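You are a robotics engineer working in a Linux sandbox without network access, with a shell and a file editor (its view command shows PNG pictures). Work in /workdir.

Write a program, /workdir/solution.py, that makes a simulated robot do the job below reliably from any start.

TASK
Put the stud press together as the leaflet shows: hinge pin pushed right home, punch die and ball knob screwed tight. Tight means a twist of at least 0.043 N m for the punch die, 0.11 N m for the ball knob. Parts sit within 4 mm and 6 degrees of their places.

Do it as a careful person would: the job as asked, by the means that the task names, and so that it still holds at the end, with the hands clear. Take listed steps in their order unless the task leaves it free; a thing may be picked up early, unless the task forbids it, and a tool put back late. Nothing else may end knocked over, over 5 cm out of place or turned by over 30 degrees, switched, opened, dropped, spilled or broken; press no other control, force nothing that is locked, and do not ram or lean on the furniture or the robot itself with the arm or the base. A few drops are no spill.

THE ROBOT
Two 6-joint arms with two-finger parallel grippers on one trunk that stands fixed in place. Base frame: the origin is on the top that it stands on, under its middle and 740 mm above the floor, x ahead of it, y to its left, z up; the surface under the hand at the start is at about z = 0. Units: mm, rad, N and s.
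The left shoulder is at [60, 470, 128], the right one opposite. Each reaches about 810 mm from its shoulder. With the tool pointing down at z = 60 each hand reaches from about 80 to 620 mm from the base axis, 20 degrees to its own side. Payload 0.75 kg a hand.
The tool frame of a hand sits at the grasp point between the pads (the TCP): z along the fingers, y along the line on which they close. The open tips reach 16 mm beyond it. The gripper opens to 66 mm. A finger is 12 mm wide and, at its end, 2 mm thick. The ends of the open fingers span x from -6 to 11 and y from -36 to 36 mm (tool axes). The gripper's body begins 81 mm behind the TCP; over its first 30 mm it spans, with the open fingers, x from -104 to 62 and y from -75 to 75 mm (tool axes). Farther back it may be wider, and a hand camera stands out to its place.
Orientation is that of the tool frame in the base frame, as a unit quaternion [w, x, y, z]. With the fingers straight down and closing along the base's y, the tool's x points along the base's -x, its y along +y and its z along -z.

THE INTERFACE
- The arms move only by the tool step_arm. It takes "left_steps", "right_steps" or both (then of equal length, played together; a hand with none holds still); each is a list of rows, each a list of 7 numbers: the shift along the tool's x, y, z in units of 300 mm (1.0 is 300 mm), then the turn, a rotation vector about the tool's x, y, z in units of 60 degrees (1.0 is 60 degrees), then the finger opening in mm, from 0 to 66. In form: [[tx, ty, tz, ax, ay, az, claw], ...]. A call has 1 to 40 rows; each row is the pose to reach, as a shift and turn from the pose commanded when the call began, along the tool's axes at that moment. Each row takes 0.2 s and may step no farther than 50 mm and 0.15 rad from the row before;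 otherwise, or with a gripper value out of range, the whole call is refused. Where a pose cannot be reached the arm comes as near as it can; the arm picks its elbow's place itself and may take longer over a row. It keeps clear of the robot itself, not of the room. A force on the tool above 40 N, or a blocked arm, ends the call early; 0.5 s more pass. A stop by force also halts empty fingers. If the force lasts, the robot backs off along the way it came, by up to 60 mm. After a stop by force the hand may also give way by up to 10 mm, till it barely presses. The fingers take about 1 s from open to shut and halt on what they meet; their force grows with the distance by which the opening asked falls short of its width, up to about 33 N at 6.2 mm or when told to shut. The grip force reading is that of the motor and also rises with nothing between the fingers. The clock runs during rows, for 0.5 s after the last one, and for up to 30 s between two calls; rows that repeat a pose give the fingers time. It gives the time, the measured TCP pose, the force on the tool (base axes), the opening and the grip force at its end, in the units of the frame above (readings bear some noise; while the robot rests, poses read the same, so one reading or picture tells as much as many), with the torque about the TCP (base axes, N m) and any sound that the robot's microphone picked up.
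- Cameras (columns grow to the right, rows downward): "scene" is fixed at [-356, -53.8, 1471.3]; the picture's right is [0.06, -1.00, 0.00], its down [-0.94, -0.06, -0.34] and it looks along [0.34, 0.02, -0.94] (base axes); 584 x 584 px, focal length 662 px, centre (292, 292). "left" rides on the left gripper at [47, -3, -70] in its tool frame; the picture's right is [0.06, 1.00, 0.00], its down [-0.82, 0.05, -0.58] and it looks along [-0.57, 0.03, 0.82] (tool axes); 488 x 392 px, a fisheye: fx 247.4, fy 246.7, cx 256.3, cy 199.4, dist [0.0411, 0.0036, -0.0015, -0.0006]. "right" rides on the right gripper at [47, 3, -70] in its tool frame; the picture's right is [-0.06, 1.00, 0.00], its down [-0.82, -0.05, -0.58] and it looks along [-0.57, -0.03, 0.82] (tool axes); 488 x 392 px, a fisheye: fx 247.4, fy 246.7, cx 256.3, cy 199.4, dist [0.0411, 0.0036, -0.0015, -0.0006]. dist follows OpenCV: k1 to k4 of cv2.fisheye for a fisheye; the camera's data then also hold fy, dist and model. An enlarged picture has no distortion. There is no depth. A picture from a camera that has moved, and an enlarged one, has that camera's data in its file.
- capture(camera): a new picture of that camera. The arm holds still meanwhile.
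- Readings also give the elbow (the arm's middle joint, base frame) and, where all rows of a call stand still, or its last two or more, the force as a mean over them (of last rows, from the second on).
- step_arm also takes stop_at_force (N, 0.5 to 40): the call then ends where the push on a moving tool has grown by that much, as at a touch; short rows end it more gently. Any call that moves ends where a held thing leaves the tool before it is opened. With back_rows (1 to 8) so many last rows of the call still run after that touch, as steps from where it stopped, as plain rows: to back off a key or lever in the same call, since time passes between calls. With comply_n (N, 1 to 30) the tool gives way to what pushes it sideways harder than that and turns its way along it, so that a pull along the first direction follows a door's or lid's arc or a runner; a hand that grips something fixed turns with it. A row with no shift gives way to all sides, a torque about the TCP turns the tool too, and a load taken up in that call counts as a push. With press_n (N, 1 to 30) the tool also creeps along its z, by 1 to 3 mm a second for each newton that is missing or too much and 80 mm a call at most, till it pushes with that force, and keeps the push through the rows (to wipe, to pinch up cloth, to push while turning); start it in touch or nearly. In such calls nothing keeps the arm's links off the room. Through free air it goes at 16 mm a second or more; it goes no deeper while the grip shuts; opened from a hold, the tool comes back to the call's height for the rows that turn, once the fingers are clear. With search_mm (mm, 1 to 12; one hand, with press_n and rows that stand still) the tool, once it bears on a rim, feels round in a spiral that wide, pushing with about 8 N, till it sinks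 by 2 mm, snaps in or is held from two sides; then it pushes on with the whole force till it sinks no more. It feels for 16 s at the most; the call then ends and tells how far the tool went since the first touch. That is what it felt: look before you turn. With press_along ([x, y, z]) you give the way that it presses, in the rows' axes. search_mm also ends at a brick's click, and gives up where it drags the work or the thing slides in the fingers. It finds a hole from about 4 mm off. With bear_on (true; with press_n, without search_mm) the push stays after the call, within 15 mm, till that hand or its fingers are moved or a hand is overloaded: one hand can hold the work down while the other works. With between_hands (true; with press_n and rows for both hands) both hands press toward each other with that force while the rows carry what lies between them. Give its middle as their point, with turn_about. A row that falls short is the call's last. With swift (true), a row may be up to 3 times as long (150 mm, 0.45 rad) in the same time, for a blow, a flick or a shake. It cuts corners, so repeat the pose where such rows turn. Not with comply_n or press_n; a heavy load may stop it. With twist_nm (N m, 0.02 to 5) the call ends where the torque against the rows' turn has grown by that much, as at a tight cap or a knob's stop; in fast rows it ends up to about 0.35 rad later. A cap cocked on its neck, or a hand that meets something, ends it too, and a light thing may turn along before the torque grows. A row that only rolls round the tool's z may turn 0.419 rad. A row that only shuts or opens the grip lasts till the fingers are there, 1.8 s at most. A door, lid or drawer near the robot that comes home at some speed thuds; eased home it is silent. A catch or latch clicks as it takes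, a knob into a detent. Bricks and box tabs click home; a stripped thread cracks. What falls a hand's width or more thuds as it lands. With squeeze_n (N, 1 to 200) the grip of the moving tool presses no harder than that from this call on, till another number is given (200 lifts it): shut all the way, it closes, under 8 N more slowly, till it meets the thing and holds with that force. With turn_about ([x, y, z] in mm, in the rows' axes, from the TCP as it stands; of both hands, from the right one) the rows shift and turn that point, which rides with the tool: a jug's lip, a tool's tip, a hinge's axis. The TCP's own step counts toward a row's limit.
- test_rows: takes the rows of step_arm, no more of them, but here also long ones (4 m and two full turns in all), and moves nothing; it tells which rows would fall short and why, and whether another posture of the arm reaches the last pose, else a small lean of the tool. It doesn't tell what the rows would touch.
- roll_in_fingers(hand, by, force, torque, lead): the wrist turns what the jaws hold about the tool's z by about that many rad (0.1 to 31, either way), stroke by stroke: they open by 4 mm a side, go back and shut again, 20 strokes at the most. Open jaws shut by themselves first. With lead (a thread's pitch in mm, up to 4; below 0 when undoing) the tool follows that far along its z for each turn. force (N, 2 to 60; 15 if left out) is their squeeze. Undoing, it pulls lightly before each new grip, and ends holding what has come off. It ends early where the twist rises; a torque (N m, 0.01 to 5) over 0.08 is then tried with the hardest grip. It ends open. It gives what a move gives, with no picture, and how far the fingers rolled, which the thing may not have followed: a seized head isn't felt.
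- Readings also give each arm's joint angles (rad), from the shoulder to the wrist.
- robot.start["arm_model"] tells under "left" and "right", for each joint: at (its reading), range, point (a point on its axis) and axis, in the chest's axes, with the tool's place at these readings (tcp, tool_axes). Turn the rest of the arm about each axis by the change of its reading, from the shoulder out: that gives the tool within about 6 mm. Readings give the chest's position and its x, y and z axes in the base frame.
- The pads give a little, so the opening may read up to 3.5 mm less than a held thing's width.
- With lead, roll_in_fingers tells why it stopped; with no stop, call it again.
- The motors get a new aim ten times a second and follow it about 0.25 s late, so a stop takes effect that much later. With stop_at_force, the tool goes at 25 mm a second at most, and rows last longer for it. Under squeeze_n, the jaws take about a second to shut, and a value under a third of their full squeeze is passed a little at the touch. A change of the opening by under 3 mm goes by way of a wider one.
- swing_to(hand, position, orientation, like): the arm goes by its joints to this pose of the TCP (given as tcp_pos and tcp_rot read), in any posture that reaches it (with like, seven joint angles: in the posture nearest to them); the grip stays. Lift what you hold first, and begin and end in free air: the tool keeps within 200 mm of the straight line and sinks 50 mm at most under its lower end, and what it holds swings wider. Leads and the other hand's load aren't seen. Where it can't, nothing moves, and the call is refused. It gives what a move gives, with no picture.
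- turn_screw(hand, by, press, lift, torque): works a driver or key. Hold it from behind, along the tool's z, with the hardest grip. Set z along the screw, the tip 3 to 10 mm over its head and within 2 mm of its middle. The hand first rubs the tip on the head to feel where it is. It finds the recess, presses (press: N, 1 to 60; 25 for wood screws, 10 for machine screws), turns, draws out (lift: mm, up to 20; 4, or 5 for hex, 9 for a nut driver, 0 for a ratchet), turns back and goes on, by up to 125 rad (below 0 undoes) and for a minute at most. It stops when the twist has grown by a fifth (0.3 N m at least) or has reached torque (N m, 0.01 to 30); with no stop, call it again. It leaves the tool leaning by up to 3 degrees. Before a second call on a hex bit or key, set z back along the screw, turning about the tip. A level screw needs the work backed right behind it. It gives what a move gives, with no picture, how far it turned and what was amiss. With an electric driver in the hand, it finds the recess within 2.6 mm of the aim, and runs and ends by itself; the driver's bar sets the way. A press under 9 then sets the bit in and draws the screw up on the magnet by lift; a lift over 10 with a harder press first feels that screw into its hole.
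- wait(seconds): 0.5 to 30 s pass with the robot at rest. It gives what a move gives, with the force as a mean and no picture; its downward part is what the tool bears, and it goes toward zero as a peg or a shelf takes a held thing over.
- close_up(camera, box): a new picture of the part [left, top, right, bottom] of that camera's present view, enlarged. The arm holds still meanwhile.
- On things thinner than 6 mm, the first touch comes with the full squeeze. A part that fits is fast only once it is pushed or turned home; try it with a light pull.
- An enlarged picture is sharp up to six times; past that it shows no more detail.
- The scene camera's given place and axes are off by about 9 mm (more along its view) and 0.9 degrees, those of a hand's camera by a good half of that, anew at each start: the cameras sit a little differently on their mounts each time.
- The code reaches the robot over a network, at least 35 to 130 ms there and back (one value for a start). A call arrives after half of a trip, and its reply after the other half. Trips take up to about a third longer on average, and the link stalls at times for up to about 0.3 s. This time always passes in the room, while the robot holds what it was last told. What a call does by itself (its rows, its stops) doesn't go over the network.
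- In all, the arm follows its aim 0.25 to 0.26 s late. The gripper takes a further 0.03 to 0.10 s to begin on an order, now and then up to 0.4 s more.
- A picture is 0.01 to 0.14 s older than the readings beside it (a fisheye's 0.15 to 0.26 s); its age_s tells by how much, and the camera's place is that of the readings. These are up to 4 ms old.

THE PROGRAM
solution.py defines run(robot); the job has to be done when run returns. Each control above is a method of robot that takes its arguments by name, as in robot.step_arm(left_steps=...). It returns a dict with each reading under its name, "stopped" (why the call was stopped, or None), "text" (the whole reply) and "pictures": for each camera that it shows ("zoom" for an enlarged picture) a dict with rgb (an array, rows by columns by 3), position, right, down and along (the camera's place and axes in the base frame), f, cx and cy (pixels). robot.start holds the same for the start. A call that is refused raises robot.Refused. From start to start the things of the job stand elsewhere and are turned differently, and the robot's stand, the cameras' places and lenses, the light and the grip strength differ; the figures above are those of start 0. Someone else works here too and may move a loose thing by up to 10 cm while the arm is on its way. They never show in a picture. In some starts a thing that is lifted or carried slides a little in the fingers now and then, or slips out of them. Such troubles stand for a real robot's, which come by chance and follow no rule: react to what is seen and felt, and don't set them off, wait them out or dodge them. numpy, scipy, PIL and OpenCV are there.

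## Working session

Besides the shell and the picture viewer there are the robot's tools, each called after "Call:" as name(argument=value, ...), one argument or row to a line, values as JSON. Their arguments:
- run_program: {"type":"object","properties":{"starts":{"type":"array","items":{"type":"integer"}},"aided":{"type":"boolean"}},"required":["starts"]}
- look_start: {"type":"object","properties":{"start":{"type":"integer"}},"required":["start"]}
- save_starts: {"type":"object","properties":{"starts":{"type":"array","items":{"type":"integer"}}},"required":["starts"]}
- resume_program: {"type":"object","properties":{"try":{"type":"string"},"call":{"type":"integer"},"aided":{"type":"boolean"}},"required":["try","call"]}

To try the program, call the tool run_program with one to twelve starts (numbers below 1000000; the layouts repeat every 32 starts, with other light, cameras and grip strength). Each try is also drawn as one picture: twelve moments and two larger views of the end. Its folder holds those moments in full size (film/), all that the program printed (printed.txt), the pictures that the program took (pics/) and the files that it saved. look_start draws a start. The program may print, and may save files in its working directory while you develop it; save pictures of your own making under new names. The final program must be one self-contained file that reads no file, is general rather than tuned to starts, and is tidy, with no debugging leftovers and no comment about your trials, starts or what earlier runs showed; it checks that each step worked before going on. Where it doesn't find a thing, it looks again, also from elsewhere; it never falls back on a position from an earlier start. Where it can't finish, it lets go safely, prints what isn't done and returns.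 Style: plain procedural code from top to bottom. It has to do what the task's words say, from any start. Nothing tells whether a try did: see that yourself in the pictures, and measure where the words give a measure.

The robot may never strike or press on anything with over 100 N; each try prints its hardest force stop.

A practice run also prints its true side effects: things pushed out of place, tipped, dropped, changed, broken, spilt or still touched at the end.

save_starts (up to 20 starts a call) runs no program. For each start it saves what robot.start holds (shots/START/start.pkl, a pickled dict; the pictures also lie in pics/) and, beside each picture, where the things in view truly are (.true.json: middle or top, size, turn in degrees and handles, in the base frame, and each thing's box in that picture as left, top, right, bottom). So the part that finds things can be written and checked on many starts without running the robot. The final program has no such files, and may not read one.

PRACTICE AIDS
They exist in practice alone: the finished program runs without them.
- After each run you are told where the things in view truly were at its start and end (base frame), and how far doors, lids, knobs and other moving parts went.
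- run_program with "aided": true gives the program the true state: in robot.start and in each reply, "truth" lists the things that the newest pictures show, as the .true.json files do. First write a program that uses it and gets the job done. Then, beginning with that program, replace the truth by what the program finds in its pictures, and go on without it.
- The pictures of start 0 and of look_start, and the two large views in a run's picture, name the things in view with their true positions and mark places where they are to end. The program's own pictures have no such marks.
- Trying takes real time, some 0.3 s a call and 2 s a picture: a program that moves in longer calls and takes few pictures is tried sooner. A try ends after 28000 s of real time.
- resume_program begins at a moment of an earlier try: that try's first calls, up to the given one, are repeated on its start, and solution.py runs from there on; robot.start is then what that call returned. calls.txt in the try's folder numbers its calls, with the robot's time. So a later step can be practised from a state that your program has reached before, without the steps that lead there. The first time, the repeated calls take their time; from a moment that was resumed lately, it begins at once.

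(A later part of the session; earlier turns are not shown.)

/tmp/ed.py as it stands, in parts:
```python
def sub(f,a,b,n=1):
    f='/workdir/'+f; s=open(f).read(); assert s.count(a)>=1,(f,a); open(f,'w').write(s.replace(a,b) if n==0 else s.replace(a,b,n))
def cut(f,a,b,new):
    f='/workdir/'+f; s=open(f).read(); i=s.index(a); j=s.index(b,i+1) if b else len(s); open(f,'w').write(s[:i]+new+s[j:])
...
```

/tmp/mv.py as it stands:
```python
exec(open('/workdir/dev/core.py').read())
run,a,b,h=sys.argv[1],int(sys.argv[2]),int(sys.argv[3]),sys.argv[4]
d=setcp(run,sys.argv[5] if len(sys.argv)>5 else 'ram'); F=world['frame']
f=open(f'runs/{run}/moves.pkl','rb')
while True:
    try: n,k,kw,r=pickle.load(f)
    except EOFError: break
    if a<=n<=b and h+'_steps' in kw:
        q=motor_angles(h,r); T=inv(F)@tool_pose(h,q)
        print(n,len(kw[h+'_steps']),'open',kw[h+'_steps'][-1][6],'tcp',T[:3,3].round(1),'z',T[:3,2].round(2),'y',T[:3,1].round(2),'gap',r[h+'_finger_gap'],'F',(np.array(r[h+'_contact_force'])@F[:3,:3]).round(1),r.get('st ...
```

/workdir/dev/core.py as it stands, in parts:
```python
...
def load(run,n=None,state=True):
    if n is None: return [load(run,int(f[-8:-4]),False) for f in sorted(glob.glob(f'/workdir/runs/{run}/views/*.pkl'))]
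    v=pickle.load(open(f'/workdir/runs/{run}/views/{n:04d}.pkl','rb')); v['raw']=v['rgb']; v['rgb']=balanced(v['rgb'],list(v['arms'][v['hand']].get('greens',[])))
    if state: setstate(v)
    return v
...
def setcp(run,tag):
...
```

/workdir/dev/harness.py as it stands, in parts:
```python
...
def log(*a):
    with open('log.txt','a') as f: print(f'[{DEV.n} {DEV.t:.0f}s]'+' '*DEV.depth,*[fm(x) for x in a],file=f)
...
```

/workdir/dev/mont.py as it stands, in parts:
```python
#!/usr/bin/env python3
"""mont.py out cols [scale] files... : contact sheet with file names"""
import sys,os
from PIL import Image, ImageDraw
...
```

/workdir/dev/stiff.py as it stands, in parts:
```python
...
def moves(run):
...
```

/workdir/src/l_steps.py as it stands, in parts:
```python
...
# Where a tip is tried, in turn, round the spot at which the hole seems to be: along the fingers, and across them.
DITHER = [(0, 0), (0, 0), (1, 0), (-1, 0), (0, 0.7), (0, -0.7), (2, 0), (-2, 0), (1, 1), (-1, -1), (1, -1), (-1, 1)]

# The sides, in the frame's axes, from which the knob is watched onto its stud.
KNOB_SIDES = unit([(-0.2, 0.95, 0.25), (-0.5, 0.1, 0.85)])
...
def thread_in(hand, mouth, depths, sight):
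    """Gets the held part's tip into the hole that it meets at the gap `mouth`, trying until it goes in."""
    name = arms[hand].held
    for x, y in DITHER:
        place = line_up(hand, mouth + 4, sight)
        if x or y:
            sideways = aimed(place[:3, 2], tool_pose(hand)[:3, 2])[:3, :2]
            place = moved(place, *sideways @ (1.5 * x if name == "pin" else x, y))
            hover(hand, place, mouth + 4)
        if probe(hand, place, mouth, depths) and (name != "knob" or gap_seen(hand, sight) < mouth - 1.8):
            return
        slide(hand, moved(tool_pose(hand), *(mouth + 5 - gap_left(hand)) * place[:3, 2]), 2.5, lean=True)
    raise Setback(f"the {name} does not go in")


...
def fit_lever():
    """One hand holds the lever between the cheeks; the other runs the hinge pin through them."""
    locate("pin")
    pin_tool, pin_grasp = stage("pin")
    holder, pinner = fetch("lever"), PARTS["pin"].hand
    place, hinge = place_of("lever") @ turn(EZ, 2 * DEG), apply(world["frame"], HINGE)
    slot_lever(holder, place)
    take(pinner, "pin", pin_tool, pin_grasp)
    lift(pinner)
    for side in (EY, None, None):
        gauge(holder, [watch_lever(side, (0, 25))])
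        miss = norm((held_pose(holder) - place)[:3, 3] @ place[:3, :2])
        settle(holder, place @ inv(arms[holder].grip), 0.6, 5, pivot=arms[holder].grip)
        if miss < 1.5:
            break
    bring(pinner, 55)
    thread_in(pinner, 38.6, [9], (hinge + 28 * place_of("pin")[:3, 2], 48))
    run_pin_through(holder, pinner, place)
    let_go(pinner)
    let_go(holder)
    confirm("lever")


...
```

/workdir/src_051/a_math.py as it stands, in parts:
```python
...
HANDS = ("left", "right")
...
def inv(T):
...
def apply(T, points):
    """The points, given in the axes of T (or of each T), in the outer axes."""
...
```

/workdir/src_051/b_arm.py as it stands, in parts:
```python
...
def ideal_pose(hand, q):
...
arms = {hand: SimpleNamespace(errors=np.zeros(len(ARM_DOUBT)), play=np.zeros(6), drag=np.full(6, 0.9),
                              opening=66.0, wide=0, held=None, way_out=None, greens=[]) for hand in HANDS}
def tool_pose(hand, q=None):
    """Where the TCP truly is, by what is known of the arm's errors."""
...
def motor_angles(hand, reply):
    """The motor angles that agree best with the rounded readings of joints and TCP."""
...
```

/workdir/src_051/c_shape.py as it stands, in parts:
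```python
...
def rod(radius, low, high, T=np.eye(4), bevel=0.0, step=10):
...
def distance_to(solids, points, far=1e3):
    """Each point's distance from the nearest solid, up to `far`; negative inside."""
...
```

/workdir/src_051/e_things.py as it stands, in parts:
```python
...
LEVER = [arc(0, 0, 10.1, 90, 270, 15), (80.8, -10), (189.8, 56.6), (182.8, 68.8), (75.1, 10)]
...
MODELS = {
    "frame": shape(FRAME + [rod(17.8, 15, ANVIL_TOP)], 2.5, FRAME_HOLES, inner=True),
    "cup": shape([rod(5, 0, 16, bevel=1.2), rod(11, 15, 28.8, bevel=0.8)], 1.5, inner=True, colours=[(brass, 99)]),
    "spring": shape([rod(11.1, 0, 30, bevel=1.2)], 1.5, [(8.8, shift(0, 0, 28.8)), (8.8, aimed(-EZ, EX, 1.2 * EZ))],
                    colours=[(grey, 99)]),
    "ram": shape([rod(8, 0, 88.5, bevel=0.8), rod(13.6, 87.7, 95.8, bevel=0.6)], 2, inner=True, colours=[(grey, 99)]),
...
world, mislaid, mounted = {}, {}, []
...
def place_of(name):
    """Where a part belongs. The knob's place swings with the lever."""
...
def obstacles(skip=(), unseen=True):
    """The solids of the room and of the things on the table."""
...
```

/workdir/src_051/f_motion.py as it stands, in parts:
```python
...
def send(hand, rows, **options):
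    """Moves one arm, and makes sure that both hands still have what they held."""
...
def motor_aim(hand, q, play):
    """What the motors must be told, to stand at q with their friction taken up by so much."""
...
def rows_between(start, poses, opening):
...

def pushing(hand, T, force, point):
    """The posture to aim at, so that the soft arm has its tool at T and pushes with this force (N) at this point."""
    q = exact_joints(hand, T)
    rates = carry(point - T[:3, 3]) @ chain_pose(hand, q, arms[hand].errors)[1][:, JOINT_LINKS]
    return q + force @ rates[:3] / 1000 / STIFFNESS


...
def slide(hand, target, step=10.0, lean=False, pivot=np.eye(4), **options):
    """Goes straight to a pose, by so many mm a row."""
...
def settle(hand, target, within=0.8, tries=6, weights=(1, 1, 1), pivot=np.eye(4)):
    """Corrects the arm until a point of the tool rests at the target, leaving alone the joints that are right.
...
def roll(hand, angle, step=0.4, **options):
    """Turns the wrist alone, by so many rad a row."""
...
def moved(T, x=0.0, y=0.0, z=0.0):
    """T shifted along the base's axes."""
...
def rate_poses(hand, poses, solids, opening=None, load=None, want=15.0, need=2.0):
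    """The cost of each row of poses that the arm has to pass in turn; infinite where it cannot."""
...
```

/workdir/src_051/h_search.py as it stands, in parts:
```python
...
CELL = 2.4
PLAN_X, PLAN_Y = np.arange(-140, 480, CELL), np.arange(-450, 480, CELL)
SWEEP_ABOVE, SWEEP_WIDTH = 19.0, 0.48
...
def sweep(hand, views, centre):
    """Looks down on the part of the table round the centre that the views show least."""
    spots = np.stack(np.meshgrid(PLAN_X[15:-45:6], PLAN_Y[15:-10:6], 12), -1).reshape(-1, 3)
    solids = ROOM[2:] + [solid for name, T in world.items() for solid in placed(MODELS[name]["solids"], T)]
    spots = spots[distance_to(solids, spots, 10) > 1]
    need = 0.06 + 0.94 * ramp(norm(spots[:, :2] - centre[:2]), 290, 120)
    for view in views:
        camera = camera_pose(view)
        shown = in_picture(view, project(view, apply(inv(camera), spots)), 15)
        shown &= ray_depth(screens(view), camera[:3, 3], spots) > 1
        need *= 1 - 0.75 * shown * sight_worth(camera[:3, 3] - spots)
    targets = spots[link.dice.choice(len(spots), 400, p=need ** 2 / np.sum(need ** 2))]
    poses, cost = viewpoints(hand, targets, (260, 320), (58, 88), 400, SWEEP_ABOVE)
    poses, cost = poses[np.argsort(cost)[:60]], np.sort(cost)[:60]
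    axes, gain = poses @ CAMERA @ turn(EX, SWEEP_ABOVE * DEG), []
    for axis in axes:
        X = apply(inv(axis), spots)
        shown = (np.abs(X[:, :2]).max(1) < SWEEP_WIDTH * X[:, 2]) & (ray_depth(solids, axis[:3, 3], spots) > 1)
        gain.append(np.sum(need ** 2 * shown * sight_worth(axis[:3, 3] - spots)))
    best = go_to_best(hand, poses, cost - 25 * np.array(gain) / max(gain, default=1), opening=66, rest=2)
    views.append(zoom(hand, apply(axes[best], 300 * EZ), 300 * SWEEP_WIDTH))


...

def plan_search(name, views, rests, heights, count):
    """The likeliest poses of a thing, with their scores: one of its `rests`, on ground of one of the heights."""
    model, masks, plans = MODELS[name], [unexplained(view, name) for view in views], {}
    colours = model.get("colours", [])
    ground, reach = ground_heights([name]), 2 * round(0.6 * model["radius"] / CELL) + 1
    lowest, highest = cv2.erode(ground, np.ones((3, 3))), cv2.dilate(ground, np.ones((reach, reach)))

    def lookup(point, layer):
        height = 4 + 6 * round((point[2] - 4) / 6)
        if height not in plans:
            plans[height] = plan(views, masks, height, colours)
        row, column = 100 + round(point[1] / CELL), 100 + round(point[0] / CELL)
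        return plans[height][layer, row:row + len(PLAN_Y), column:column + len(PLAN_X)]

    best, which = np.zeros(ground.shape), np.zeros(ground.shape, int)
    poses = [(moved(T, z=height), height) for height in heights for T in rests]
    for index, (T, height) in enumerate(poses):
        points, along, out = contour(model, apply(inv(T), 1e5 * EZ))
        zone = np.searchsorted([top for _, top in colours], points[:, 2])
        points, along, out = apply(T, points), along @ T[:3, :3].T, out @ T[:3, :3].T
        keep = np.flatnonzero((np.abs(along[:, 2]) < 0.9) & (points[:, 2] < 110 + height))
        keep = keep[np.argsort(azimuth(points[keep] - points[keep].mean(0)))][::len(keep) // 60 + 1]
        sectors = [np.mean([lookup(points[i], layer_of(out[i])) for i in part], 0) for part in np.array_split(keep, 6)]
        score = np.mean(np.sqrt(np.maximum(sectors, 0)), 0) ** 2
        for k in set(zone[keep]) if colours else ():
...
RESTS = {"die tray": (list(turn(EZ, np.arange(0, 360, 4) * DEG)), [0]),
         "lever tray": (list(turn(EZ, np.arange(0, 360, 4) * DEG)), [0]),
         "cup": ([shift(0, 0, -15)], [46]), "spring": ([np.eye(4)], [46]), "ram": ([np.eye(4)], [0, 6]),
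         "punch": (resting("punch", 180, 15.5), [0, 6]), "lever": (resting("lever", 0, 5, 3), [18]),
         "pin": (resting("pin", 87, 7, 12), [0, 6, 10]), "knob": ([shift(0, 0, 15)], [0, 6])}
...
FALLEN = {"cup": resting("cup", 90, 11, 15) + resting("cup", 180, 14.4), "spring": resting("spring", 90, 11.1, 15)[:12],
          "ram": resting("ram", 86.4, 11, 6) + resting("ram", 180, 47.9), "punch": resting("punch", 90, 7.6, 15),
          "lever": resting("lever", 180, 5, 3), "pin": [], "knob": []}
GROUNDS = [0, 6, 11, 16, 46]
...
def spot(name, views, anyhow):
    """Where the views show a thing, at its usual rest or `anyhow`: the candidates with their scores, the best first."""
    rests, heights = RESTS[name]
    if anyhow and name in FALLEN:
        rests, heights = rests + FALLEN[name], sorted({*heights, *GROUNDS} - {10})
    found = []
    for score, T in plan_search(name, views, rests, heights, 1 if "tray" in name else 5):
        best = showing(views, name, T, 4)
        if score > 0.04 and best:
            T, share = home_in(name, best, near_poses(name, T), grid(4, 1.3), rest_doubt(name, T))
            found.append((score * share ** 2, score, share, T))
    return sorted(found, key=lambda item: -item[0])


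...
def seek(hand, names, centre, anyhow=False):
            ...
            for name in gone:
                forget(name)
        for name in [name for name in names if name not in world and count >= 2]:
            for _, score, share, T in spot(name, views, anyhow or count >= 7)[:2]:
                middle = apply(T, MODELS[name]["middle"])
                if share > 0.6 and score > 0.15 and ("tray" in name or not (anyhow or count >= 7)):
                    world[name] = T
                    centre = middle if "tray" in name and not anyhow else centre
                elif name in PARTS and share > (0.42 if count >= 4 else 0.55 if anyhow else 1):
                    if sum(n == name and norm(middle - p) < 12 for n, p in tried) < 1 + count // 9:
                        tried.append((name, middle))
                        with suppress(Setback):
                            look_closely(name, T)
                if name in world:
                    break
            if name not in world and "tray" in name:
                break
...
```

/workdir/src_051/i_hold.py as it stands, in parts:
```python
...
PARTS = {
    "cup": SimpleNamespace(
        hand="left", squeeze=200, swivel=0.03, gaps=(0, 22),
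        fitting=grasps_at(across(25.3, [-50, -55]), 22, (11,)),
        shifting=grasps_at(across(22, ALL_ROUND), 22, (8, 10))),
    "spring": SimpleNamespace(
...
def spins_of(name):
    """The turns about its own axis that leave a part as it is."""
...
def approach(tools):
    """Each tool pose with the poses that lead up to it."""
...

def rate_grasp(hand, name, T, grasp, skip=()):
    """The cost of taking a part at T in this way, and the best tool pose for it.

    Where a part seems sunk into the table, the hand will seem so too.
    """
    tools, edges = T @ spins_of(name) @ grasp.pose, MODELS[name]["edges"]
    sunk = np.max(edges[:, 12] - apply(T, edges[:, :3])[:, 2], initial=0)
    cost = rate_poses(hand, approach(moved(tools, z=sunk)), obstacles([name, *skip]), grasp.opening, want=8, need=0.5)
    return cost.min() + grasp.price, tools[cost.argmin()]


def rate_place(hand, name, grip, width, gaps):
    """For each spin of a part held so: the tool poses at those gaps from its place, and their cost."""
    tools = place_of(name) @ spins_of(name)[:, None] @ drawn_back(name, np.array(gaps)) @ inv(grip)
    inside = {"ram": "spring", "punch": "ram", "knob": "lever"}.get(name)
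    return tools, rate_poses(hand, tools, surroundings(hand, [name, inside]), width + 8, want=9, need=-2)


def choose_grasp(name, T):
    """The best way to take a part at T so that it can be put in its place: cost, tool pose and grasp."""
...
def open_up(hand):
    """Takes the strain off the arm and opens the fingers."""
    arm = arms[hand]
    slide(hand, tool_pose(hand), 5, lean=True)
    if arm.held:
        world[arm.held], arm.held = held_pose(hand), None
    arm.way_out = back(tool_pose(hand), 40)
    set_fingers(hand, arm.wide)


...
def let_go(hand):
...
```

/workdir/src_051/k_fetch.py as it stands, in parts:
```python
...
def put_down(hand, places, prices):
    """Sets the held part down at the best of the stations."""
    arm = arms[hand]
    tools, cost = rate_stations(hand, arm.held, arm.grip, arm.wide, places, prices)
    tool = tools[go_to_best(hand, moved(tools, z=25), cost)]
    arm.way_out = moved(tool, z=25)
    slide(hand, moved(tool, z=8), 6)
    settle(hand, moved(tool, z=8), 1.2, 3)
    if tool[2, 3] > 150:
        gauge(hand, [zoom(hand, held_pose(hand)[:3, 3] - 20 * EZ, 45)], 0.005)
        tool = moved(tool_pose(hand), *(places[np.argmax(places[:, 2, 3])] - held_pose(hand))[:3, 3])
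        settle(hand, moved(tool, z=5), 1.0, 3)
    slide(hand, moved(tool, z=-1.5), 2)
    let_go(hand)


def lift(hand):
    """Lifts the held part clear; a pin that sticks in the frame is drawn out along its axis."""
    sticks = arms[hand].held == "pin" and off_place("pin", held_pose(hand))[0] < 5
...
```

```bash
cd /workdir && ls runs/051_start71/fits | grep -E "^0(427|430|460|466|522|528)"; cd runs; python3 ../dev/mont.py /tmp/m.png 4 0.9 051_start71/fits/0460_pin.jpg 051_start71/fits/0460_frame.jpg 051_start71/fits/0466_pin.jpg 051_start71/fits/0466_frame.jpg 051_start70/fits/0409_pin.jpg 051_start70/fits/0417_pin.jpg 051_start70/fits/0437_pin.jpg 051_start70/fits/0443_pin.jpg; cd ..; python3 /tmp/mv.py 051_start71 440 480 left punch | cut -c1-150
```

```text
0427_frame.jpg
0427_pin.jpg
0430_frame.jpg
0430_pin.jpg
0460_frame.jpg
0460_pin.jpg
0466_frame.jpg
0466_pin.jpg
0522_frame.jpg
0522_pin.jpg
0528_frame.jpg
0528_pin.jpg
440 2 open 0.0 tcp [-55.2  67.1 206.6] z [ 0.34 -0.06 -0.94] y [ 0.94 -0.01  0.34] gap 14.6 F [ 0.6 -0.7  2. ] None
441 2 open 0.0 tcp [-54.3  67.4 205.2] z [ 0.33 -0.05 -0.94] y [ 0.94 -0.01  0.33] gap 14.6 F [-5.8  2.8 -2.8] None
442 2 open 0.0 tcp [-54.   67.2 208.1] z [ 0.34 -0.05 -0.94] y [ 0.94 -0.01  0.34] gap 14.6 F [ 2.  -0.9 -2.7] None
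443 2 open 0.0 tcp [-56.6  68.2 204.2] z [ 0.32 -0.05 -0.94] y [ 0.95 -0.01  0.32] gap 14.6 F [-3.4  1.1 -1.3] None
445 2 open 0.0 tcp [-55.7  66.2 205.4] z [ 0.33 -0.09 -0.94] y [ 0.94 -0.01  0.33] gap 14.6 F [ 7.4 -5.3  0.6] None
446 2 open 0.0 tcp [-55.5  67.5 205.7] z [ 0.33 -0.09 -0.94] y [0.94 0.   0.33] gap 14.6 F [ 7.2 -2.8  1.1] None
447 2 open 0.0 tcp [-57.5  67.2 204.9] z [ 0.32 -0.1  -0.94] y [ 0.95 -0.01  0.32] gap 14.6 F [ 4.6 -2.3 -0.6] None
448 2 open 0.0 tcp [-56.4  67.6 205.2] z [ 0.32 -0.09 -0.94] y [ 0.95 -0.01  0.33] gap 14.6 F [ 5.7 -3.2  0.3] None
450 2 open 0.0 tcp [-55.1  64.9 204.6] z [ 0.33 -0.06 -0.94] y [ 0.95 -0.    0.33] gap 14.6 F [-6.6  3.4 -4.3] None
451 2 open 0.0 tcp [-54.8  65.1 205.1] z [ 0.32 -0.05 -0.94] y [ 0.95 -0.01  0.32] gap 14.6 F [-6.2  2.8 -1.5] None
452 2 open 0.0 tcp [-52.7  63.6 206.5] z [ 0.33 -0.06 -0.94] y [ 0.94 -0.01  0.33] gap 14.6 F [1.  0.2 0.8] None
453 2 open 0.0 tcp [-54.8  64.6 207.3] z [ 0.33 -0.05 -0.94] y [ 0.95 -0.    0.33] gap 14.6 F [ 8.8 -2.9  0.5] None
454 2 open 0.0 tcp [-55.3  64.8 206.1] z [ 0.32 -0.05 -0.94] y [ 0.95 -0.    0.32] gap 14.6 F [ 7.7 -3.2  1.3] None
455 2 open 0.0 tcp [-54.6  65.1 203.6] z [ 0.33 -0.05 -0.94] y [ 0.94 -0.01  0.33] gap 14.6 F [1.1 0.5 3.2] None
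456 2 open 0.0 tcp [-55.   65.7 203.1] z [ 0.32 -0.05 -0.95] y [ 0.95 -0.01  0.32] gap 14.6 F [-3.6  2.4 -4.5] None
457 2 open 0.0 tcp [-54.5  64.8 203.8] z [ 0.33 -0.05 -0.94] y [ 0.95 -0.    0.33] gap 14.6 F [-1.7  0.4 -2.3] None
458 7 open 0.0 tcp [-51.3  63.4 202.4] z [ 0.32 -0.04 -0.95] y [0.95 0.01 0.32] gap 14.6 F [-7.   7.2 -2.4] None
459 6 open 0.0 tcp [-51.7  66.5 200.5] z [ 0.31 -0.03 -0.95] y [ 0.95 -0.    0.31] gap 14.6 F [ 0.6 -1.3  1.7] None
461 2 open 0.0 tcp [-54.7  67.5 205.7] z [ 0.31 -0.05 -0.95] y [ 0.95 -0.01  0.31] gap 14.6 F [ 6.1 -3.7  0.1] None
462 2 open 0.0 tcp [-54.8  67.3 207.2] z [ 0.31 -0.06 -0.95] y [ 0.95 -0.01  0.31] gap 14.6 F [ 5.1 -1.6 -1.4] None
463 2 open 0.0 tcp [-55.1  67.6 206.6] z [ 0.32 -0.06 -0.95] y [ 0.95 -0.01  0.32] gap 14.6 F [ 7.2 -3.1  0.9] None
464 2 open 0.0 tcp [-53.7  67.3 205.5] z [ 0.32 -0.06 -0.95] y [0.95 0.   0.32] gap 14.6 F [-0.1  0.5  1.5] None
465 2 open 0.0 tcp [-55.   67.5 205.5] z [ 0.31 -0.06 -0.95] y [ 0.95 -0.    0.31] gap 14.6 F [-7.6  2.7 -3.9] None
467 2 open 0.0 tcp [-54.2  66.1 206.3] z [ 0.31 -0.05 -0.95] y [ 0.95 -0.01  0.31] gap 14.6 F [-2.9  2.3 -1.8] None
468 2 open 0.0 tcp [-54.8  65.5 206. ] z [ 0.31 -0.06 -0.95] y [0.95 0.   0.31] gap 14.6 F [-1.2  2.8 -0.4] None
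469 2 open 0.0 tcp [-55.9  64.8 204.4] z [ 0.3  -0.06 -0.95] y [ 0.95 -0.01  0.3 ] gap 14.6 F [-3.9  0.6 -1.4] None
470 2 open 0.0 tcp [-55.3  65.  206.7] z [ 0.31 -0.06 -0.95] y [ 0.95 -0.    0.31] gap 14.6 F [ 8.9 -3.   0.2] None
471 2 open 0.0 tcp [-54.9  65.1 205.5] z [ 0.31 -0.05 -0.95] y [ 0.95 -0.    0.31] gap 14.6 F [-1.1 -0.2  2. ] None
472 2 open 0.0 tcp [-55.7  65.1 206. ] z [ 0.31 -0.05 -0.95] y [ 0.95 -0.    0.31] gap 14.6 F [ 3.9 -0.7 -1.8] None
473 2 open 0.0 tcp [-55.5  64.7 207.5] z [ 0.31 -0.06 -0.95] y [ 0.95 -0.    0.32] gap 14.6 F [ 0.5 -0.7 -3.9] None
474 2 open 0.0 tcp [-54.   65.  207.4] z [ 0.32 -0.06 -0.95] y [ 0.95 -0.01  0.32] gap 14.6 F [0.6 0.7 2.1] None
475 2 open 0.0 tcp [-56.   65.5 206.7] z [ 0.31 -0.05 -0.95] y [ 0.95 -0.01  0.31] gap 14.6 F [ 5.1 -1.1 -1.5] None
476 2 open 0.0 tcp [-55.   65.1 205.4] z [ 0.31 -0.05 -0.95] y [ 0.95 -0.01  0.31] gap 14.6 F [-6.9  2.8 -2.6] None
477 7 open 0.0 tcp [-53.9  63.4 205.3] z [ 0.31 -0.04 -0.95] y [0.95 0.01 0.31] gap 14.6 F [-7.3  8.9 -2.3] None
478 6 open 0.0 tcp [-54.5  66.5 206.9] z [ 0.31 -0.04 -0.95] y [0.95 0.01 0.31] gap 14.6 F [ 4.5 -3.8  0.6] None
480 2 open 0.0 tcp [-54.2  66.5 207.5] z [ 0.31 -0.05 -0.95] y [ 0.95 -0.01  0.31] gap 14.6 F [ 6.7 -4.2  0.9] None
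```

View /tmp/m.png

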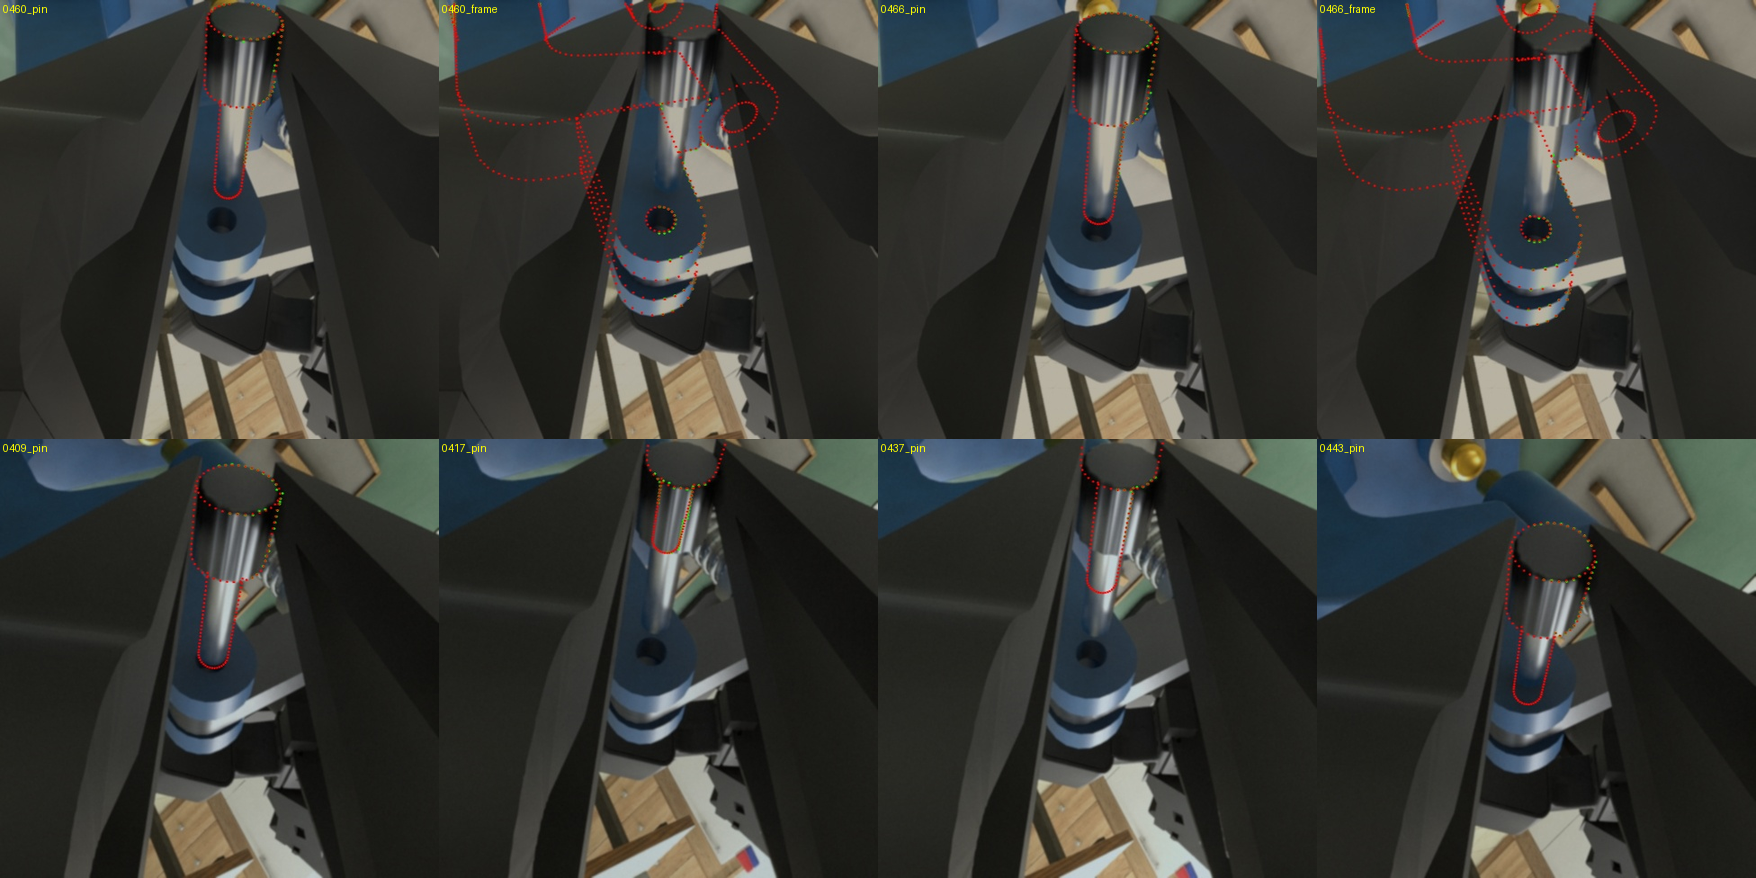

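```bash
cd /workdir && python3 dev/stat.py 050 | grep -o "^[0-9]* \|pi[0-9]*" | tr '\n' ' '; echo; cat > /tmp/pr.py <<'EOF'
exec(open('/workdir/dev/core.py').read())
import re
for run in sys.argv[1:]:
    d=setcp(run,'punch'); F=world['frame']
    L=open(f'runs/{run}/log.txt').read().split('\n')
    a=[int(l[1:].split()[0]) for l in L if '>> thread_in left 38.6' in l]; b=[int(l[1:].split()[0]) for l in L if 'thread_in pin' in l]
    if not b: continue
    a,b=a[-1],b[-1]
    f=open(f'runs/{run}/moves.pkl','rb'); prev=None; print(run)
    while True:
        try: n,k,kw,r=pickle.load(f)
        except EOFError: break
        if a<=n<=b and 'left_steps' in kw:
            q=motor_angles('left',r); T=inv(F)@tool_pose('left',q); rows=np.array(kw['left_steps']); sh=T[:3,:3]@rows[-1,:3]*300
            if sh[1]<-9 and prev is not None and abs(prev[1,3]-T[1,3])<12.5 and len(rows)>=6: print('  ',n,'from',prev[:3,3].round(1),'z',prev[:3,2].round(2),'to',T[:3,3].round(1),'cmd',sh.round(1))
            prev=T
EOF
python3 /tmp/pr.py 051_start70 051_start71 051_start65 051_start67 051_start73 051_start68
```

```text
0  pi pi1 pi 3  pi pi9 pi 5  pi pi3 pi 11  pi pi1 pi 14  pi pi pi1 pi 33  pi pi3 pi 34  pi6 pi 36  pi1 pi 38  pi pi5 pi 42  pi1 pi 44  pi1 pi 47  pi1 pi 
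051_start70
   407 from [-57.8  66.9 207.3] z [ 0.49 -0.12 -0.86] to [-56.9  62.1 207.2] cmd [  3.1 -13.4   0.9]
   415 from [-57.7  71.5 207.3] z [ 0.49 -0.11 -0.87] to [-54.6  66.3 204.4] cmd [  2.6 -17.9  -5.1]
   435 from [-55.4  69.2 206.4] z [ 0.49 -0.1  -0.86] to [-54.2  66.4 204.8] cmd [ -0.2 -13.9  -1.4]
   459 from [-58.1  70.6 207.5] z [ 0.48 -0.24 -0.84] to [-53.9  68.1 206.2] cmd [  3.1 -12.7  -9. ]
   474 from [-58.1  70.9 206. ] z [ 0.48 -0.24 -0.84] to [-56.3  65.5 206. ] cmd [  3.5 -14.6   5.7]
   484 from [-56.9  70.1 205.9] z [ 0.49 -0.21 -0.85] to [-53.6  67.8 205.1] cmd [  5.4 -15.   -3. ]
   493 from [-56.3  70.2 202.7] z [ 0.49 -0.21 -0.85] to [-52.9  67.7 202. ] cmd [  1.3 -17.3   4.5]
   508 from [-58.6  70.9 207.6] z [ 0.48 -0.22 -0.85] to [-57.9  59.5 207. ] cmd [ -1.8 -16.7  -1.5]
051_start71
   425 from [-55.1  64.4 207.6] z [ 0.35 -0.15 -0.93] to [-54.7  61.7 204.5] cmd [  0.6 -12.8  -0.8]
   436 from [-55.5  65.6 204.9] z [ 0.33 -0.06 -0.94] to [-51.7  63.5 205.2] cmd [  0.5 -14.2   0.9]
   458 from [-54.5  64.8 203.8] z [ 0.33 -0.05 -0.94] to [-51.3  63.4 202.4] cmd [  1.  -13.   -4.7]
   477 from [-55.   65.1 205.4] z [ 0.31 -0.05 -0.95] to [-53.9  63.4 205.3] cmd [ -0.  -13.2   1.5]
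   490 from [-55.8  68.7 205. ] z [ 0.3  -0.05 -0.95] to [-54.   63.5 204.7] cmd [ -0.2 -17.5   1.4]
   496 from [-53.6  66.1 205.3] z [ 0.3  -0.06 -0.95] to [-51.9  63.6 204.9] cmd [ -0.9 -17.8  -2.3]
   507 from [-54.   66.5 203.9] z [ 0.29 -0.07 -0.95] to [-51.5  63.4 204.8] cmd [  2.5 -17.6  -4.6]
   520 from [-53.2  64.7 206.5] z [ 0.29 -0.08 -0.95] to [-51.7  63.9 207.8] cmd [ -1.7 -16.1   1.2]
   536 from [-56.2  65.9 204.9] z [ 0.29 -0.06 -0.96] to [-53.4  63.4 204.3] cmd [  0.5 -14.    0.5]
   555 from [-54.2  67.1 208.6] z [ 0.29 -0.06 -0.96] to [-54.4  61.7 207.5] cmd [  1.3 -17.2   3.9]
   568 from [-54.   67.4 205.4] z [ 0.29 -0.04 -0.96] to [-52.   63.2 204.4] cmd [  2.1 -14.7  -7.3]
   579 from [-56.5  66.5 206.9] z [ 0.29 -0.08 -0.95] to [-55.7  56.3 207.7] cmd [  2.2 -17.7  -3.3]
051_start65
   473 from [-55.4  67.1 201.6] z [ 0.49 -0.13 -0.86] to [-54.8  62.5 200.9] cmd [  1.1 -12.9 -10.4]
051_start67
   433 from [-53.   67.1 208.3] z [-0.   -0.03 -1.  ] to [-53.1  55.  208.2] cmd [  1.6 -19.9  -4.9]
051_start73
   434 from [-54.3  64.8 204.2] z [ 0.16  0.34 -0.93] to [-54.5  52.8 204.2] cmd [ -0.6 -12.7  -0.2]
051_start68
   337 from [-55.5  64.7 205.8] z [ 0.33  0.26 -0.91] to [-55.2  57.9 205.5] cmd [  0.1 -14.7   0.3]
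```

```bash
cd /workdir && W=200 dev/sh.sh 051_start66 0 420 "hover\|roll\|anchors_for" | awk '/CHECKPOINT frame/{f=1} f' | head -75; sed -n 1,58p src/g_sight.py
```

```text
[142 384s] CHECKPOINT frame call 142 real 571 cpu 56
[142 384s] >> locate cup
[147 398s]       fit cup [145, 147] 0.86 moved [-0.4, 1.0, 0.2, -0.0, 0.1, 2.9]
[147 398s]  look_closely ['cup', True, [[161.2, 244.9, 44.9], 'z', [0.0, 0.0, 1.0], '', 'TRUE [150.0, 245.0, 46.0] in frame [-251.3, 114.0, 46.0] yaw -90.0 tilt 0']]
[147 398s] >> fit_cup
[147 398s]  choose_grasp ['cup', inf, '']
[147 398s]  >> restage cup
[147 398s]   >> take left cup
[149 401s]         fit cup [149] 0.86 moved [-0.6, -0.5, 0.8, -0.1, -0.1, 0.1]
[156 409s]   take [20.7, 30.9]
[157 411s]   >> put_down left
[162 423s]    >> let_go left
[165 427s]   >> locate cup
[169 433s]         fit cup [167, 169] 0.83 moved [-0.2, -0.7, -2.0, 2.7, 3.8, 0.0]
[169 433s]    look_closely ['cup', True, [[390.2, 395.6, 9.1], 'z', [0.7, 0.71, -0.02], '', 'TRUE [379.0, 397.0, 11.0] in frame [-211.0, 385.9, 11.0] yaw 136.0 tilt 90']]
[169 433s]  choose_grasp ['cup', 15.2, [0.0, 36, 'tool z', [-0.5, -0.4, -0.8]]]
[169 433s]  >> take left cup
[171 441s]        fit cup [171] 0.73 moved [0.1, -0.2, 1.3, 0.0, -0.0, 0.5]
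[178 449s]  take [20.7, 30.5]
[179 451s]  >> bring left 24
[180 454s]      > step_arm {} stopped in row 8 (left hand): the held thing left the tool; the commanded pose is now the measured one []
[180 454s]   !!! SETBACK the cup slipped out of the left hand whole>fit_cup>bring>go_to_best>drive>send>_sb
[180 454s] >> clear_hands
[185 463s] search_frame [True, 0.94, [210.3, 16.6], -49.03]
[185 463s] >> set_frame
[185 463s]  plan_frame [[210.3, 16.6, 0.0], -0.97, []]
[191 484s] CHECKPOINT frame call 191 real 677 cpu 63
[191 484s] >> locate cup
[191 484s]  >> seek left ['cup'] [426.5, 366.4, 0.0]
[197 493s]   still_there ['die tray', True]
[197 493s]   still_there ['lever tray', True]
[197 493s]   still_there ['spring', True]
[197 493s]   still_there ['ram', True]
[197 493s]   still_there ['punch', True]
[197 493s]   still_there ['lever', True]
[197 493s]        fit pin [195] 0.61 moved [1.3, -0.9, -1.4, -13.3, -2.8, -3.0]
[197 493s]   still_there ['pin', True]
[197 493s]   still_there ['knob', True]
[197 493s]   spot ('cup', [(0.31, 0.45, [410.0, 424.0, 0.0]), (0.21, 0.37, [393.0, 420.0, 14.0])])
[199 501s]   spot ('cup', [(0.31, 0.45, [410.0, 424.0, 0.0]), (0.21, 0.37, [393.0, 420.0, 14.0])])
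[201 512s]   spot ('cup', [(0.31, 0.45, [410.0, 424.0, 0.0]), (0.21, 0.37, [393.0, 420.0, 14.0])])
[205 528s]        fit cup [203, 205] 0.23 moved [-4.1, -4.1, -0.5, 0.0, 0.0, 0.8]
[205 528s]   look_closely ['cup', False, None]
[207 535s]   spot ('cup', [(0.31, 0.45, [410.0, 424.0, 0.0]), (0.21, 0.37, [393.0, 420.0, 14.0])])
[209 549s]        fit die tray [199] 0.82 moved [0.2, 0.1, -0.5, -0.0, -0.1, -0.2]
[209 549s]   still_there ['die tray', True]
[209 549s]        fit lever tray [201] 0.84 moved [-1.5, -0.6, 0.6, 0.0, -0.0, 0.2]
[209 549s]   still_there ['lever tray', True]
[209 549s]        fit spring [199, 207] 0.85 moved [-0.2, -1.1, 0.8, 0.1, -0.1, -3.3]
[209 549s]   still_there ['spring', True]
[209 549s]        fit ram [207] 0.61 moved [-0.3, -1.3, 0.4, -0.0, 0.1, -0.8]
[209 549s]   still_there ['ram', True]
[209 549s]        fit punch [209] 0.91 moved [-0.2, 1.6, 0.1, 0.0, -0.0, -0.2]
[209 549s]   still_there ['punch', True]
[209 549s]        fit lever [201] 0.72 moved [0.8, -0.1, 0.5, -0.0, 0.0, 0.3]
[209 549s]   still_there ['lever', True]
[209 549s]        fit pin [199, 195] 0.61 moved [2.3, 0.8, 2.1, -1.7, -2.9, -0.1]
[209 549s]   still_there ['pin', True]
[209 549s]        fit knob [209] 0.81 moved [1.4, -0.8, 0.0, 0.0, 0.0, -0.0]
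[209 549s]   still_there ['knob', True]
[209 549s]        fit cup [209] 0.59 moved [-2.3, 0.1, -0.0, -0.1, -0.0, -0.8]
[209 549s]   spot ('cup', [(0.31, 0.45, [410.0, 424.0, 0.0]), (0.11, 0.59, [103.0, 30.0, 14.0])])
[213 566s]        fit cup [211, 213] 0.14 moved [1.9, -5.8, 1.5, -0.1, -0.0, -0.2]
[213 566s]   look_closely ['cup', False, None]
[216 579s]        fit cup [209] 0.59 moved [-2.3, 0.1, -0.0, -0.1, -0.0, -0.8]
[216 579s]   spot ('cup', [(0.31, 0.45, [410.0, 424.0, 0.0]), (0.11, 0.59, [103.0, 30.0, 14.0])])
[218 592s]        fit cup [209] 0.59 moved [-2.3, 0.1, -0.0, -0.1, -0.0, -0.8]
[218 592s]   spot ('cup', [(0.31, 0.45, [410.0, 424.0, 0.0]), (0.11, 0.59, [103.0, 30.0, 14.0])])
[220 604s]        fit cup [209] 0.59 moved [-2.3, 0.1, -0.0, -0.1, -0.0, -0.8]
[220 604s]        fit cup [220] 0.32 moved [2.7, -0.6, 0.1, -0.0, 0.0, -0.0]
[220 604s]   spot ('cup', [(0.31, 0.45, [410.0, 424.0, 0.0]), (0.11, 0.59, [103.0, 30.0, 14.0])])
[225 622s]        fit cup [223, 225] 0.28 moved [-5.6, -3.8, 0.4, 0.0, 0.0, 2.7]
[225 622s]   look_closely ['cup', False, None]
[229 634s]        fit cup [227, 229] 0.24 moved [2.6, -2.2, -1.6, -0.0, -0.0, -1.5]
[229 634s]   look_closely ['cup', False, None]


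# ---------------------------------------------------------------- looking, and learning the arms' errors

CAMERA = shift(47, 0, -70) @ turn(EY, -35 * DEG) @ turn(EZ, np.pi / 2)
ARM_NOISE = np.diag([0.25] * 3 + [0.0012] * 3) ** 2
survey = SimpleNamespace(sightings=[], stands=[], doubt=np.diag(np.tile(ARM_DOUBT, 2) ** 2))


def as_view(hand, picture):
    """A picture with the posture in which it was taken."""
    arm = arms[hand]
    told = pose(np.stack([picture["right"], picture["down"], picture["along"]], 1), picture["position"])
    lens = {key: picture[key] for key in ("f", "fy", "cx", "cy", "dist", "model") if key in picture}
    if not hasattr(arm, "mount"):
        arm.mount = inv(ideal_pose(hand, arm.q)) @ pose(rotation(rotvec(told)), told[:3, 3])
        arm.lens, arm.size = lens, np.array(picture["rgb"].shape[1::-1])
    return dict(rgb=balanced(picture["rgb"], arm.greens), lens=lens, hand=hand, q=arm.q, gap=arm.gap)


def snap(hand):
    return as_view(hand, link.robot.capture(camera=hand)["pictures"][hand])


def zoom(hand, points, radius):
    """An enlarged picture of the balls round the points."""
    arm = arms[hand]
    X = apply(inv(tool_pose(hand) @ mount_pose(hand)), np.atleast_2d(points))
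    uv, reach = project(dict(lens=arm.lens), X), arm.lens["f"] * radius / norm(X)[:, None]
    low, high = (uv - reach).min(0), (uv + reach).max(0)
    half = np.clip(max(high - low) / 2, 42, 190)
    middle = np.clip((low + high) / 2, half, arm.size - half)
    box = np.round([*middle - half, *middle + half]).tolist()
    return as_view(hand, link.robot.close_up(camera=hand, box=box)["pictures"]["zoom"])


def mount_pose(hand):
    return nudge(arms[hand].mount, arms[hand].errors[-6:])


def camera_pose(view):
    return tool_pose(view["hand"], view["q"]) @ mount_pose(view["hand"])


def camera_rates(view, point):
    """The camera's pose, and how each of the arm's errors moves a point that it sees."""
    T, rates = chain_pose(view["hand"], view["q"], arms[view["hand"]].errors)
    camera = T @ mount_pose(view["hand"])
    from_camera = carry(point - camera[:3, 3])
    rates = np.hstack([carry(point - T[:3, 3]) @ rates, from_camera @ np.kron(np.eye(2), T[:3, :3])])
    both = np.zeros((6, len(survey.doubt)))
    first = HANDS.index(view["hand"]) * len(ARM_DOUBT)
    both[:, first:first + len(ARM_DOUBT)] = rates
    return camera, both, from_camera @ ARM_NOISE @ from_camera.T


def stand_rates(index):
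    """How x, y and yaw of one of the frame's stands move it."""
```

```bash
cd /workdir && cat > /tmp/e1.py <<'EOF'
exec(open('/workdir/dev/ed.py').read())
# sunk
cut('src/i_hold.py','def rate_grasp(','def rate_place(','''def sunk_by(name, T):
    """How deep a part at T seems to lie in what is under it, up to 4 mm."""
    edges, rises = MODELS[name]["edges"], np.arange(0, 4.5, 0.5)
    edges = edges[np.abs(edges[:, 3:6] @ T[2, :3]) < 0.7]
    edges = edges[np.argsort(apply(T, edges[:, :3])[:, 2] - edges[:, 12])[:len(edges) // 2]]
    edges = edges[::len(edges) // 60 + 1]
    gaps = distance_to(obstacles([name], False), apply(moved(T, z=rises), edges[:, :3]).reshape(-1, 3), 20)
    return rises[np.argmin(np.sum(gaps.reshape(len(rises), -1) < edges[:, 12] - 0.2, 1))]


def rate_grasp(hand, name, T, grasp, skip=()):
    """The cost of taking a part at T in this way, and the best tool pose for it.

    Where a part seems sunk into what it lies on, the hand will seem so too.
    """
    tools = T @ spins_of(name) @ grasp.pose
    ways = approach(moved(tools, z=sunk_by(name, T)))
    cost = rate_poses(hand, ways, obstacles([name, *skip]), grasp.opening, want=8, need=0.5)
    return cost.min() + grasp.price, tools[cost.argmin()]


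''')
sub('src/e_things.py','rod(5, 0, 16, bevel=1.2)','rod(5, 0, 18, bevel=1.2)')
# relax
sub('src/f_motion.py','def pushing(','''def relax(hand):
    """Takes the strain off the arm without moving it: each motor aims at the middle of its friction."""
    arm = arms[hand]
    poses = ideal_pose(hand, np.linspace(motor_aim(hand, arm.goal, arm.play), motor_aim(hand, arm.q, 0), 3))
    arm.goal, arm.play = arm.q, np.zeros(6)
    send(hand, rows_between(poses[0], poses[1:], arm.opening))


def pushing(''')
sub('src/i_hold.py','''    slide(hand, tool_pose(hand), 5, lean=True)
    if arm.held:''','''    relax(hand)
    if arm.held:''')
sub('src/k_fetch.py','''        settle(hand, moved(tool, z=5), 1.0, 3)
    slide(hand, moved(tool, z=-1.5), 2)
    let_go(hand)''','''        settle(hand, moved(tool, z=5), 1.0, 3)
        arm.wide = max(arm.wide, arm.width + 15)
    for _ in range(2):
        slide(hand, moved(tool, z=-1.5), 2)
        if tool_pose(hand)[2, 3] < tool[2, 3] + 1.2:
            break
    let_go(hand)''')
# search
sub('src/h_search.py','PLAN_X[15:-45:6], PLAN_Y[15:-10:6], 12)','PLAN_X[15:-8:6], PLAN_Y[8:-8:6], 12)')
sub('src/h_search.py','np.arange(-140, 480, CELL), np.arange(-450, 480, CELL)','np.arange(-140, 520, CELL), np.arange(-520, 520, CELL)')
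sub('src/h_search.py','''def plan_search(name, views, rests, heights, count):
    """The likeliest poses of a thing, with their scores: one of its `rests`, on ground of one of the heights."""''','''def plan_search(name, views, rests, count):
    """The likeliest poses of a thing, with their scores. Each of its `rests` is a pose and the height of its ground."""''')
sub('src/h_search.py','for height in heights for T in rests]\n    for index','for T, height in rests]\n    for index')
sub('src/h_search.py','''    rests, heights = RESTS[name]
    if anyhow and name in FALLEN:
        rests, heights = rests + FALLEN[name], sorted({*heights, *GROUNDS} - {10})
    found = []
    for score, T in plan_search(name, views, rests, heights, 1 if "tray" in name else 5):''','''    usual, heights = RESTS[name]
    rests, found = [(T, height) for T in usual for height in heights], []
    if anyhow and name in FALLEN:
        rests += [(T, height) for T in FALLEN[name] + usual * (name != "cup") for height in GROUNDS]
    for score, T in plan_search(name, views, rests, 1 if "tray" in name else 5):''')
sub('src/h_search.py','share > (0.42 if count >= 4 else 0.55 if anyhow else 1)','share > (0.3 if count >= 6 else 0.42 if count >= 4 else 0.55 if anyhow else 1)')
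# pin
sub('src/l_steps.py','[(0, 0), (0, 0), (1, 0), (-1, 0), (0, 0.7), (0, -0.7), (2, 0), (-2, 0), (1, 1), (-1, -1), (1, -1), (-1, 1)]','''[(0, 0), (0, 0), (1, 0), (-1, 0), (0, 0.7), (0, -0.7), (2, 0), (-2, 0), (1, 1), (-1, -1), (1, -1), (-1, 1)]
PIN_DITHER = [(0, 0), (2, 0), (-2, 0), (0, 0), (3.6, 0), (-3.6, 0), (1, 1), (-1, -1), (1, -1), (-1, 1),
              (2.6, 1), (-2.6, -1), (2.6, -1), (-2.6, 1), (0, 0)]''')
sub('src/l_steps.py','for x, y in DITHER:','for x, y in PIN_DITHER if name == "pin" else DITHER:')
sub('src/l_steps.py','(1.5 * x if name == "pin" else x, y)','(x, y)')
sub('src/l_steps.py','(hinge + 28 * place_of("pin")[:3, 2], 48)','(hinge + np.outer([-8, 78], place_of("pin")[:3, 2]), 20)')
EOF
python3 /tmp/e1.py; cat > /tmp/t1.py <<'EOF'
exec(open('/workdir/dev/core.py').read())
v=load('051_start66',149); t=time.time(); print('cup',sunk_by('cup',world['cup']),time.time()-t, choose_grasp('cup',world['cup'])[0])
for z in (-3,-2,-1,0,1): T=world['cup'].copy(); T[2,3]=31+z; print(z,sunk_by('cup',T))
v=load('051_start77',314); mounted[:]=['cup','spring','ram']; T=world['punch']; print('punch',T[:3,3],sunk_by('punch',T))
print(sorted(round(rate_grasp(h,'punch',T,g)[0],1) for h in HANDS for g in PARTS['punch'].shifting)[:10])
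c=np.vstack(LEVER); x,y=c.T; a=x*np.roll(y,-1)-np.roll(x,-1)*y; print('com',((x+np.roll(x,-1))*a).sum()/3/a.sum(),((y+np.roll(y,-1))*a).sum()/3/a.sum(),a.sum()/2)
for n in ('spring','ram','pin','knob','lever'): 
    v=load('051_start66',149); print(n,world[n][2,3].round(1),sunk_by(n,world[n]),[sunk_by(n,moved(world[n],z=-k)) for k in (1,2,3)])
EOF
python3 /tmp/t1.py
```

```text
cup 1.0 0.0018935203552246094 26.099321941406203
-3 3.5
-2 2.5
-1 1.5
0 0.5
1 0.0
punch [238.34 -78.82  20.73] 0.0
[np.float64(inf), np.float64(inf), np.float64(inf), np.float64(inf), np.float64(inf), np.float64(inf), np.float64(inf), np.float64(inf), np.float64(inf), np.float64(inf)]
com 87.01293343422117 16.260606493126357 3867.7877847454483
spring 45.7 0.5 [np.float64(1.5), np.float64(2.5), np.float64(3.5)]
ram -0.2 0.5 [np.float64(1.5), np.float64(2.5), np.float64(3.5)]
pin 3.0 0.5 [np.float64(1.5), np.float64(2.5), np.float64(3.5)]
knob 14.9 1.5 [np.float64(2.5), np.float64(3.5), np.float64(2.0)]
lever 24.3 0.0 [np.float64(0.0), np.float64(0.5), np.float64(1.5)]
```

```bash
cd /workdir && cat > /tmp/t1.py <<'EOF'
exec(open('/workdir/dev/core.py').read())
v=load('051_start77',312); print(list(world)); 
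if 'frame' not in world:
    P=world['punch']; setcp('051_start77','ram'); world['punch']=P
mounted[:]=['cup','spring','ram']; T=world['punch']; print('punch',T[:3,3],sunk_by('punch',T), (inv(world['frame'])@T).round(2))
print(sorted(round(float(rate_grasp(h,'punch',T,g)[0]),1) for h in HANDS for g in PARTS['punch'].shifting)[:10])
EOF
python3 /tmp/t1.py
```

```text
['leaflet', 'die tray', 'pin', 'lever tray', 'lever', 'knob', 'cup', 'spring', 'ram', 'punch']
punch [238.34 -78.82  20.73] 2.0 [[  0.15   0.67  -0.72  50.05]
 [ -0.19  -0.7   -0.69 -17.45]
 [ -0.97   0.25   0.02  20.73]
 [  0.     0.     0.     1.  ]]
[inf, inf, inf, inf, inf, inf, inf, inf, inf, inf]
```

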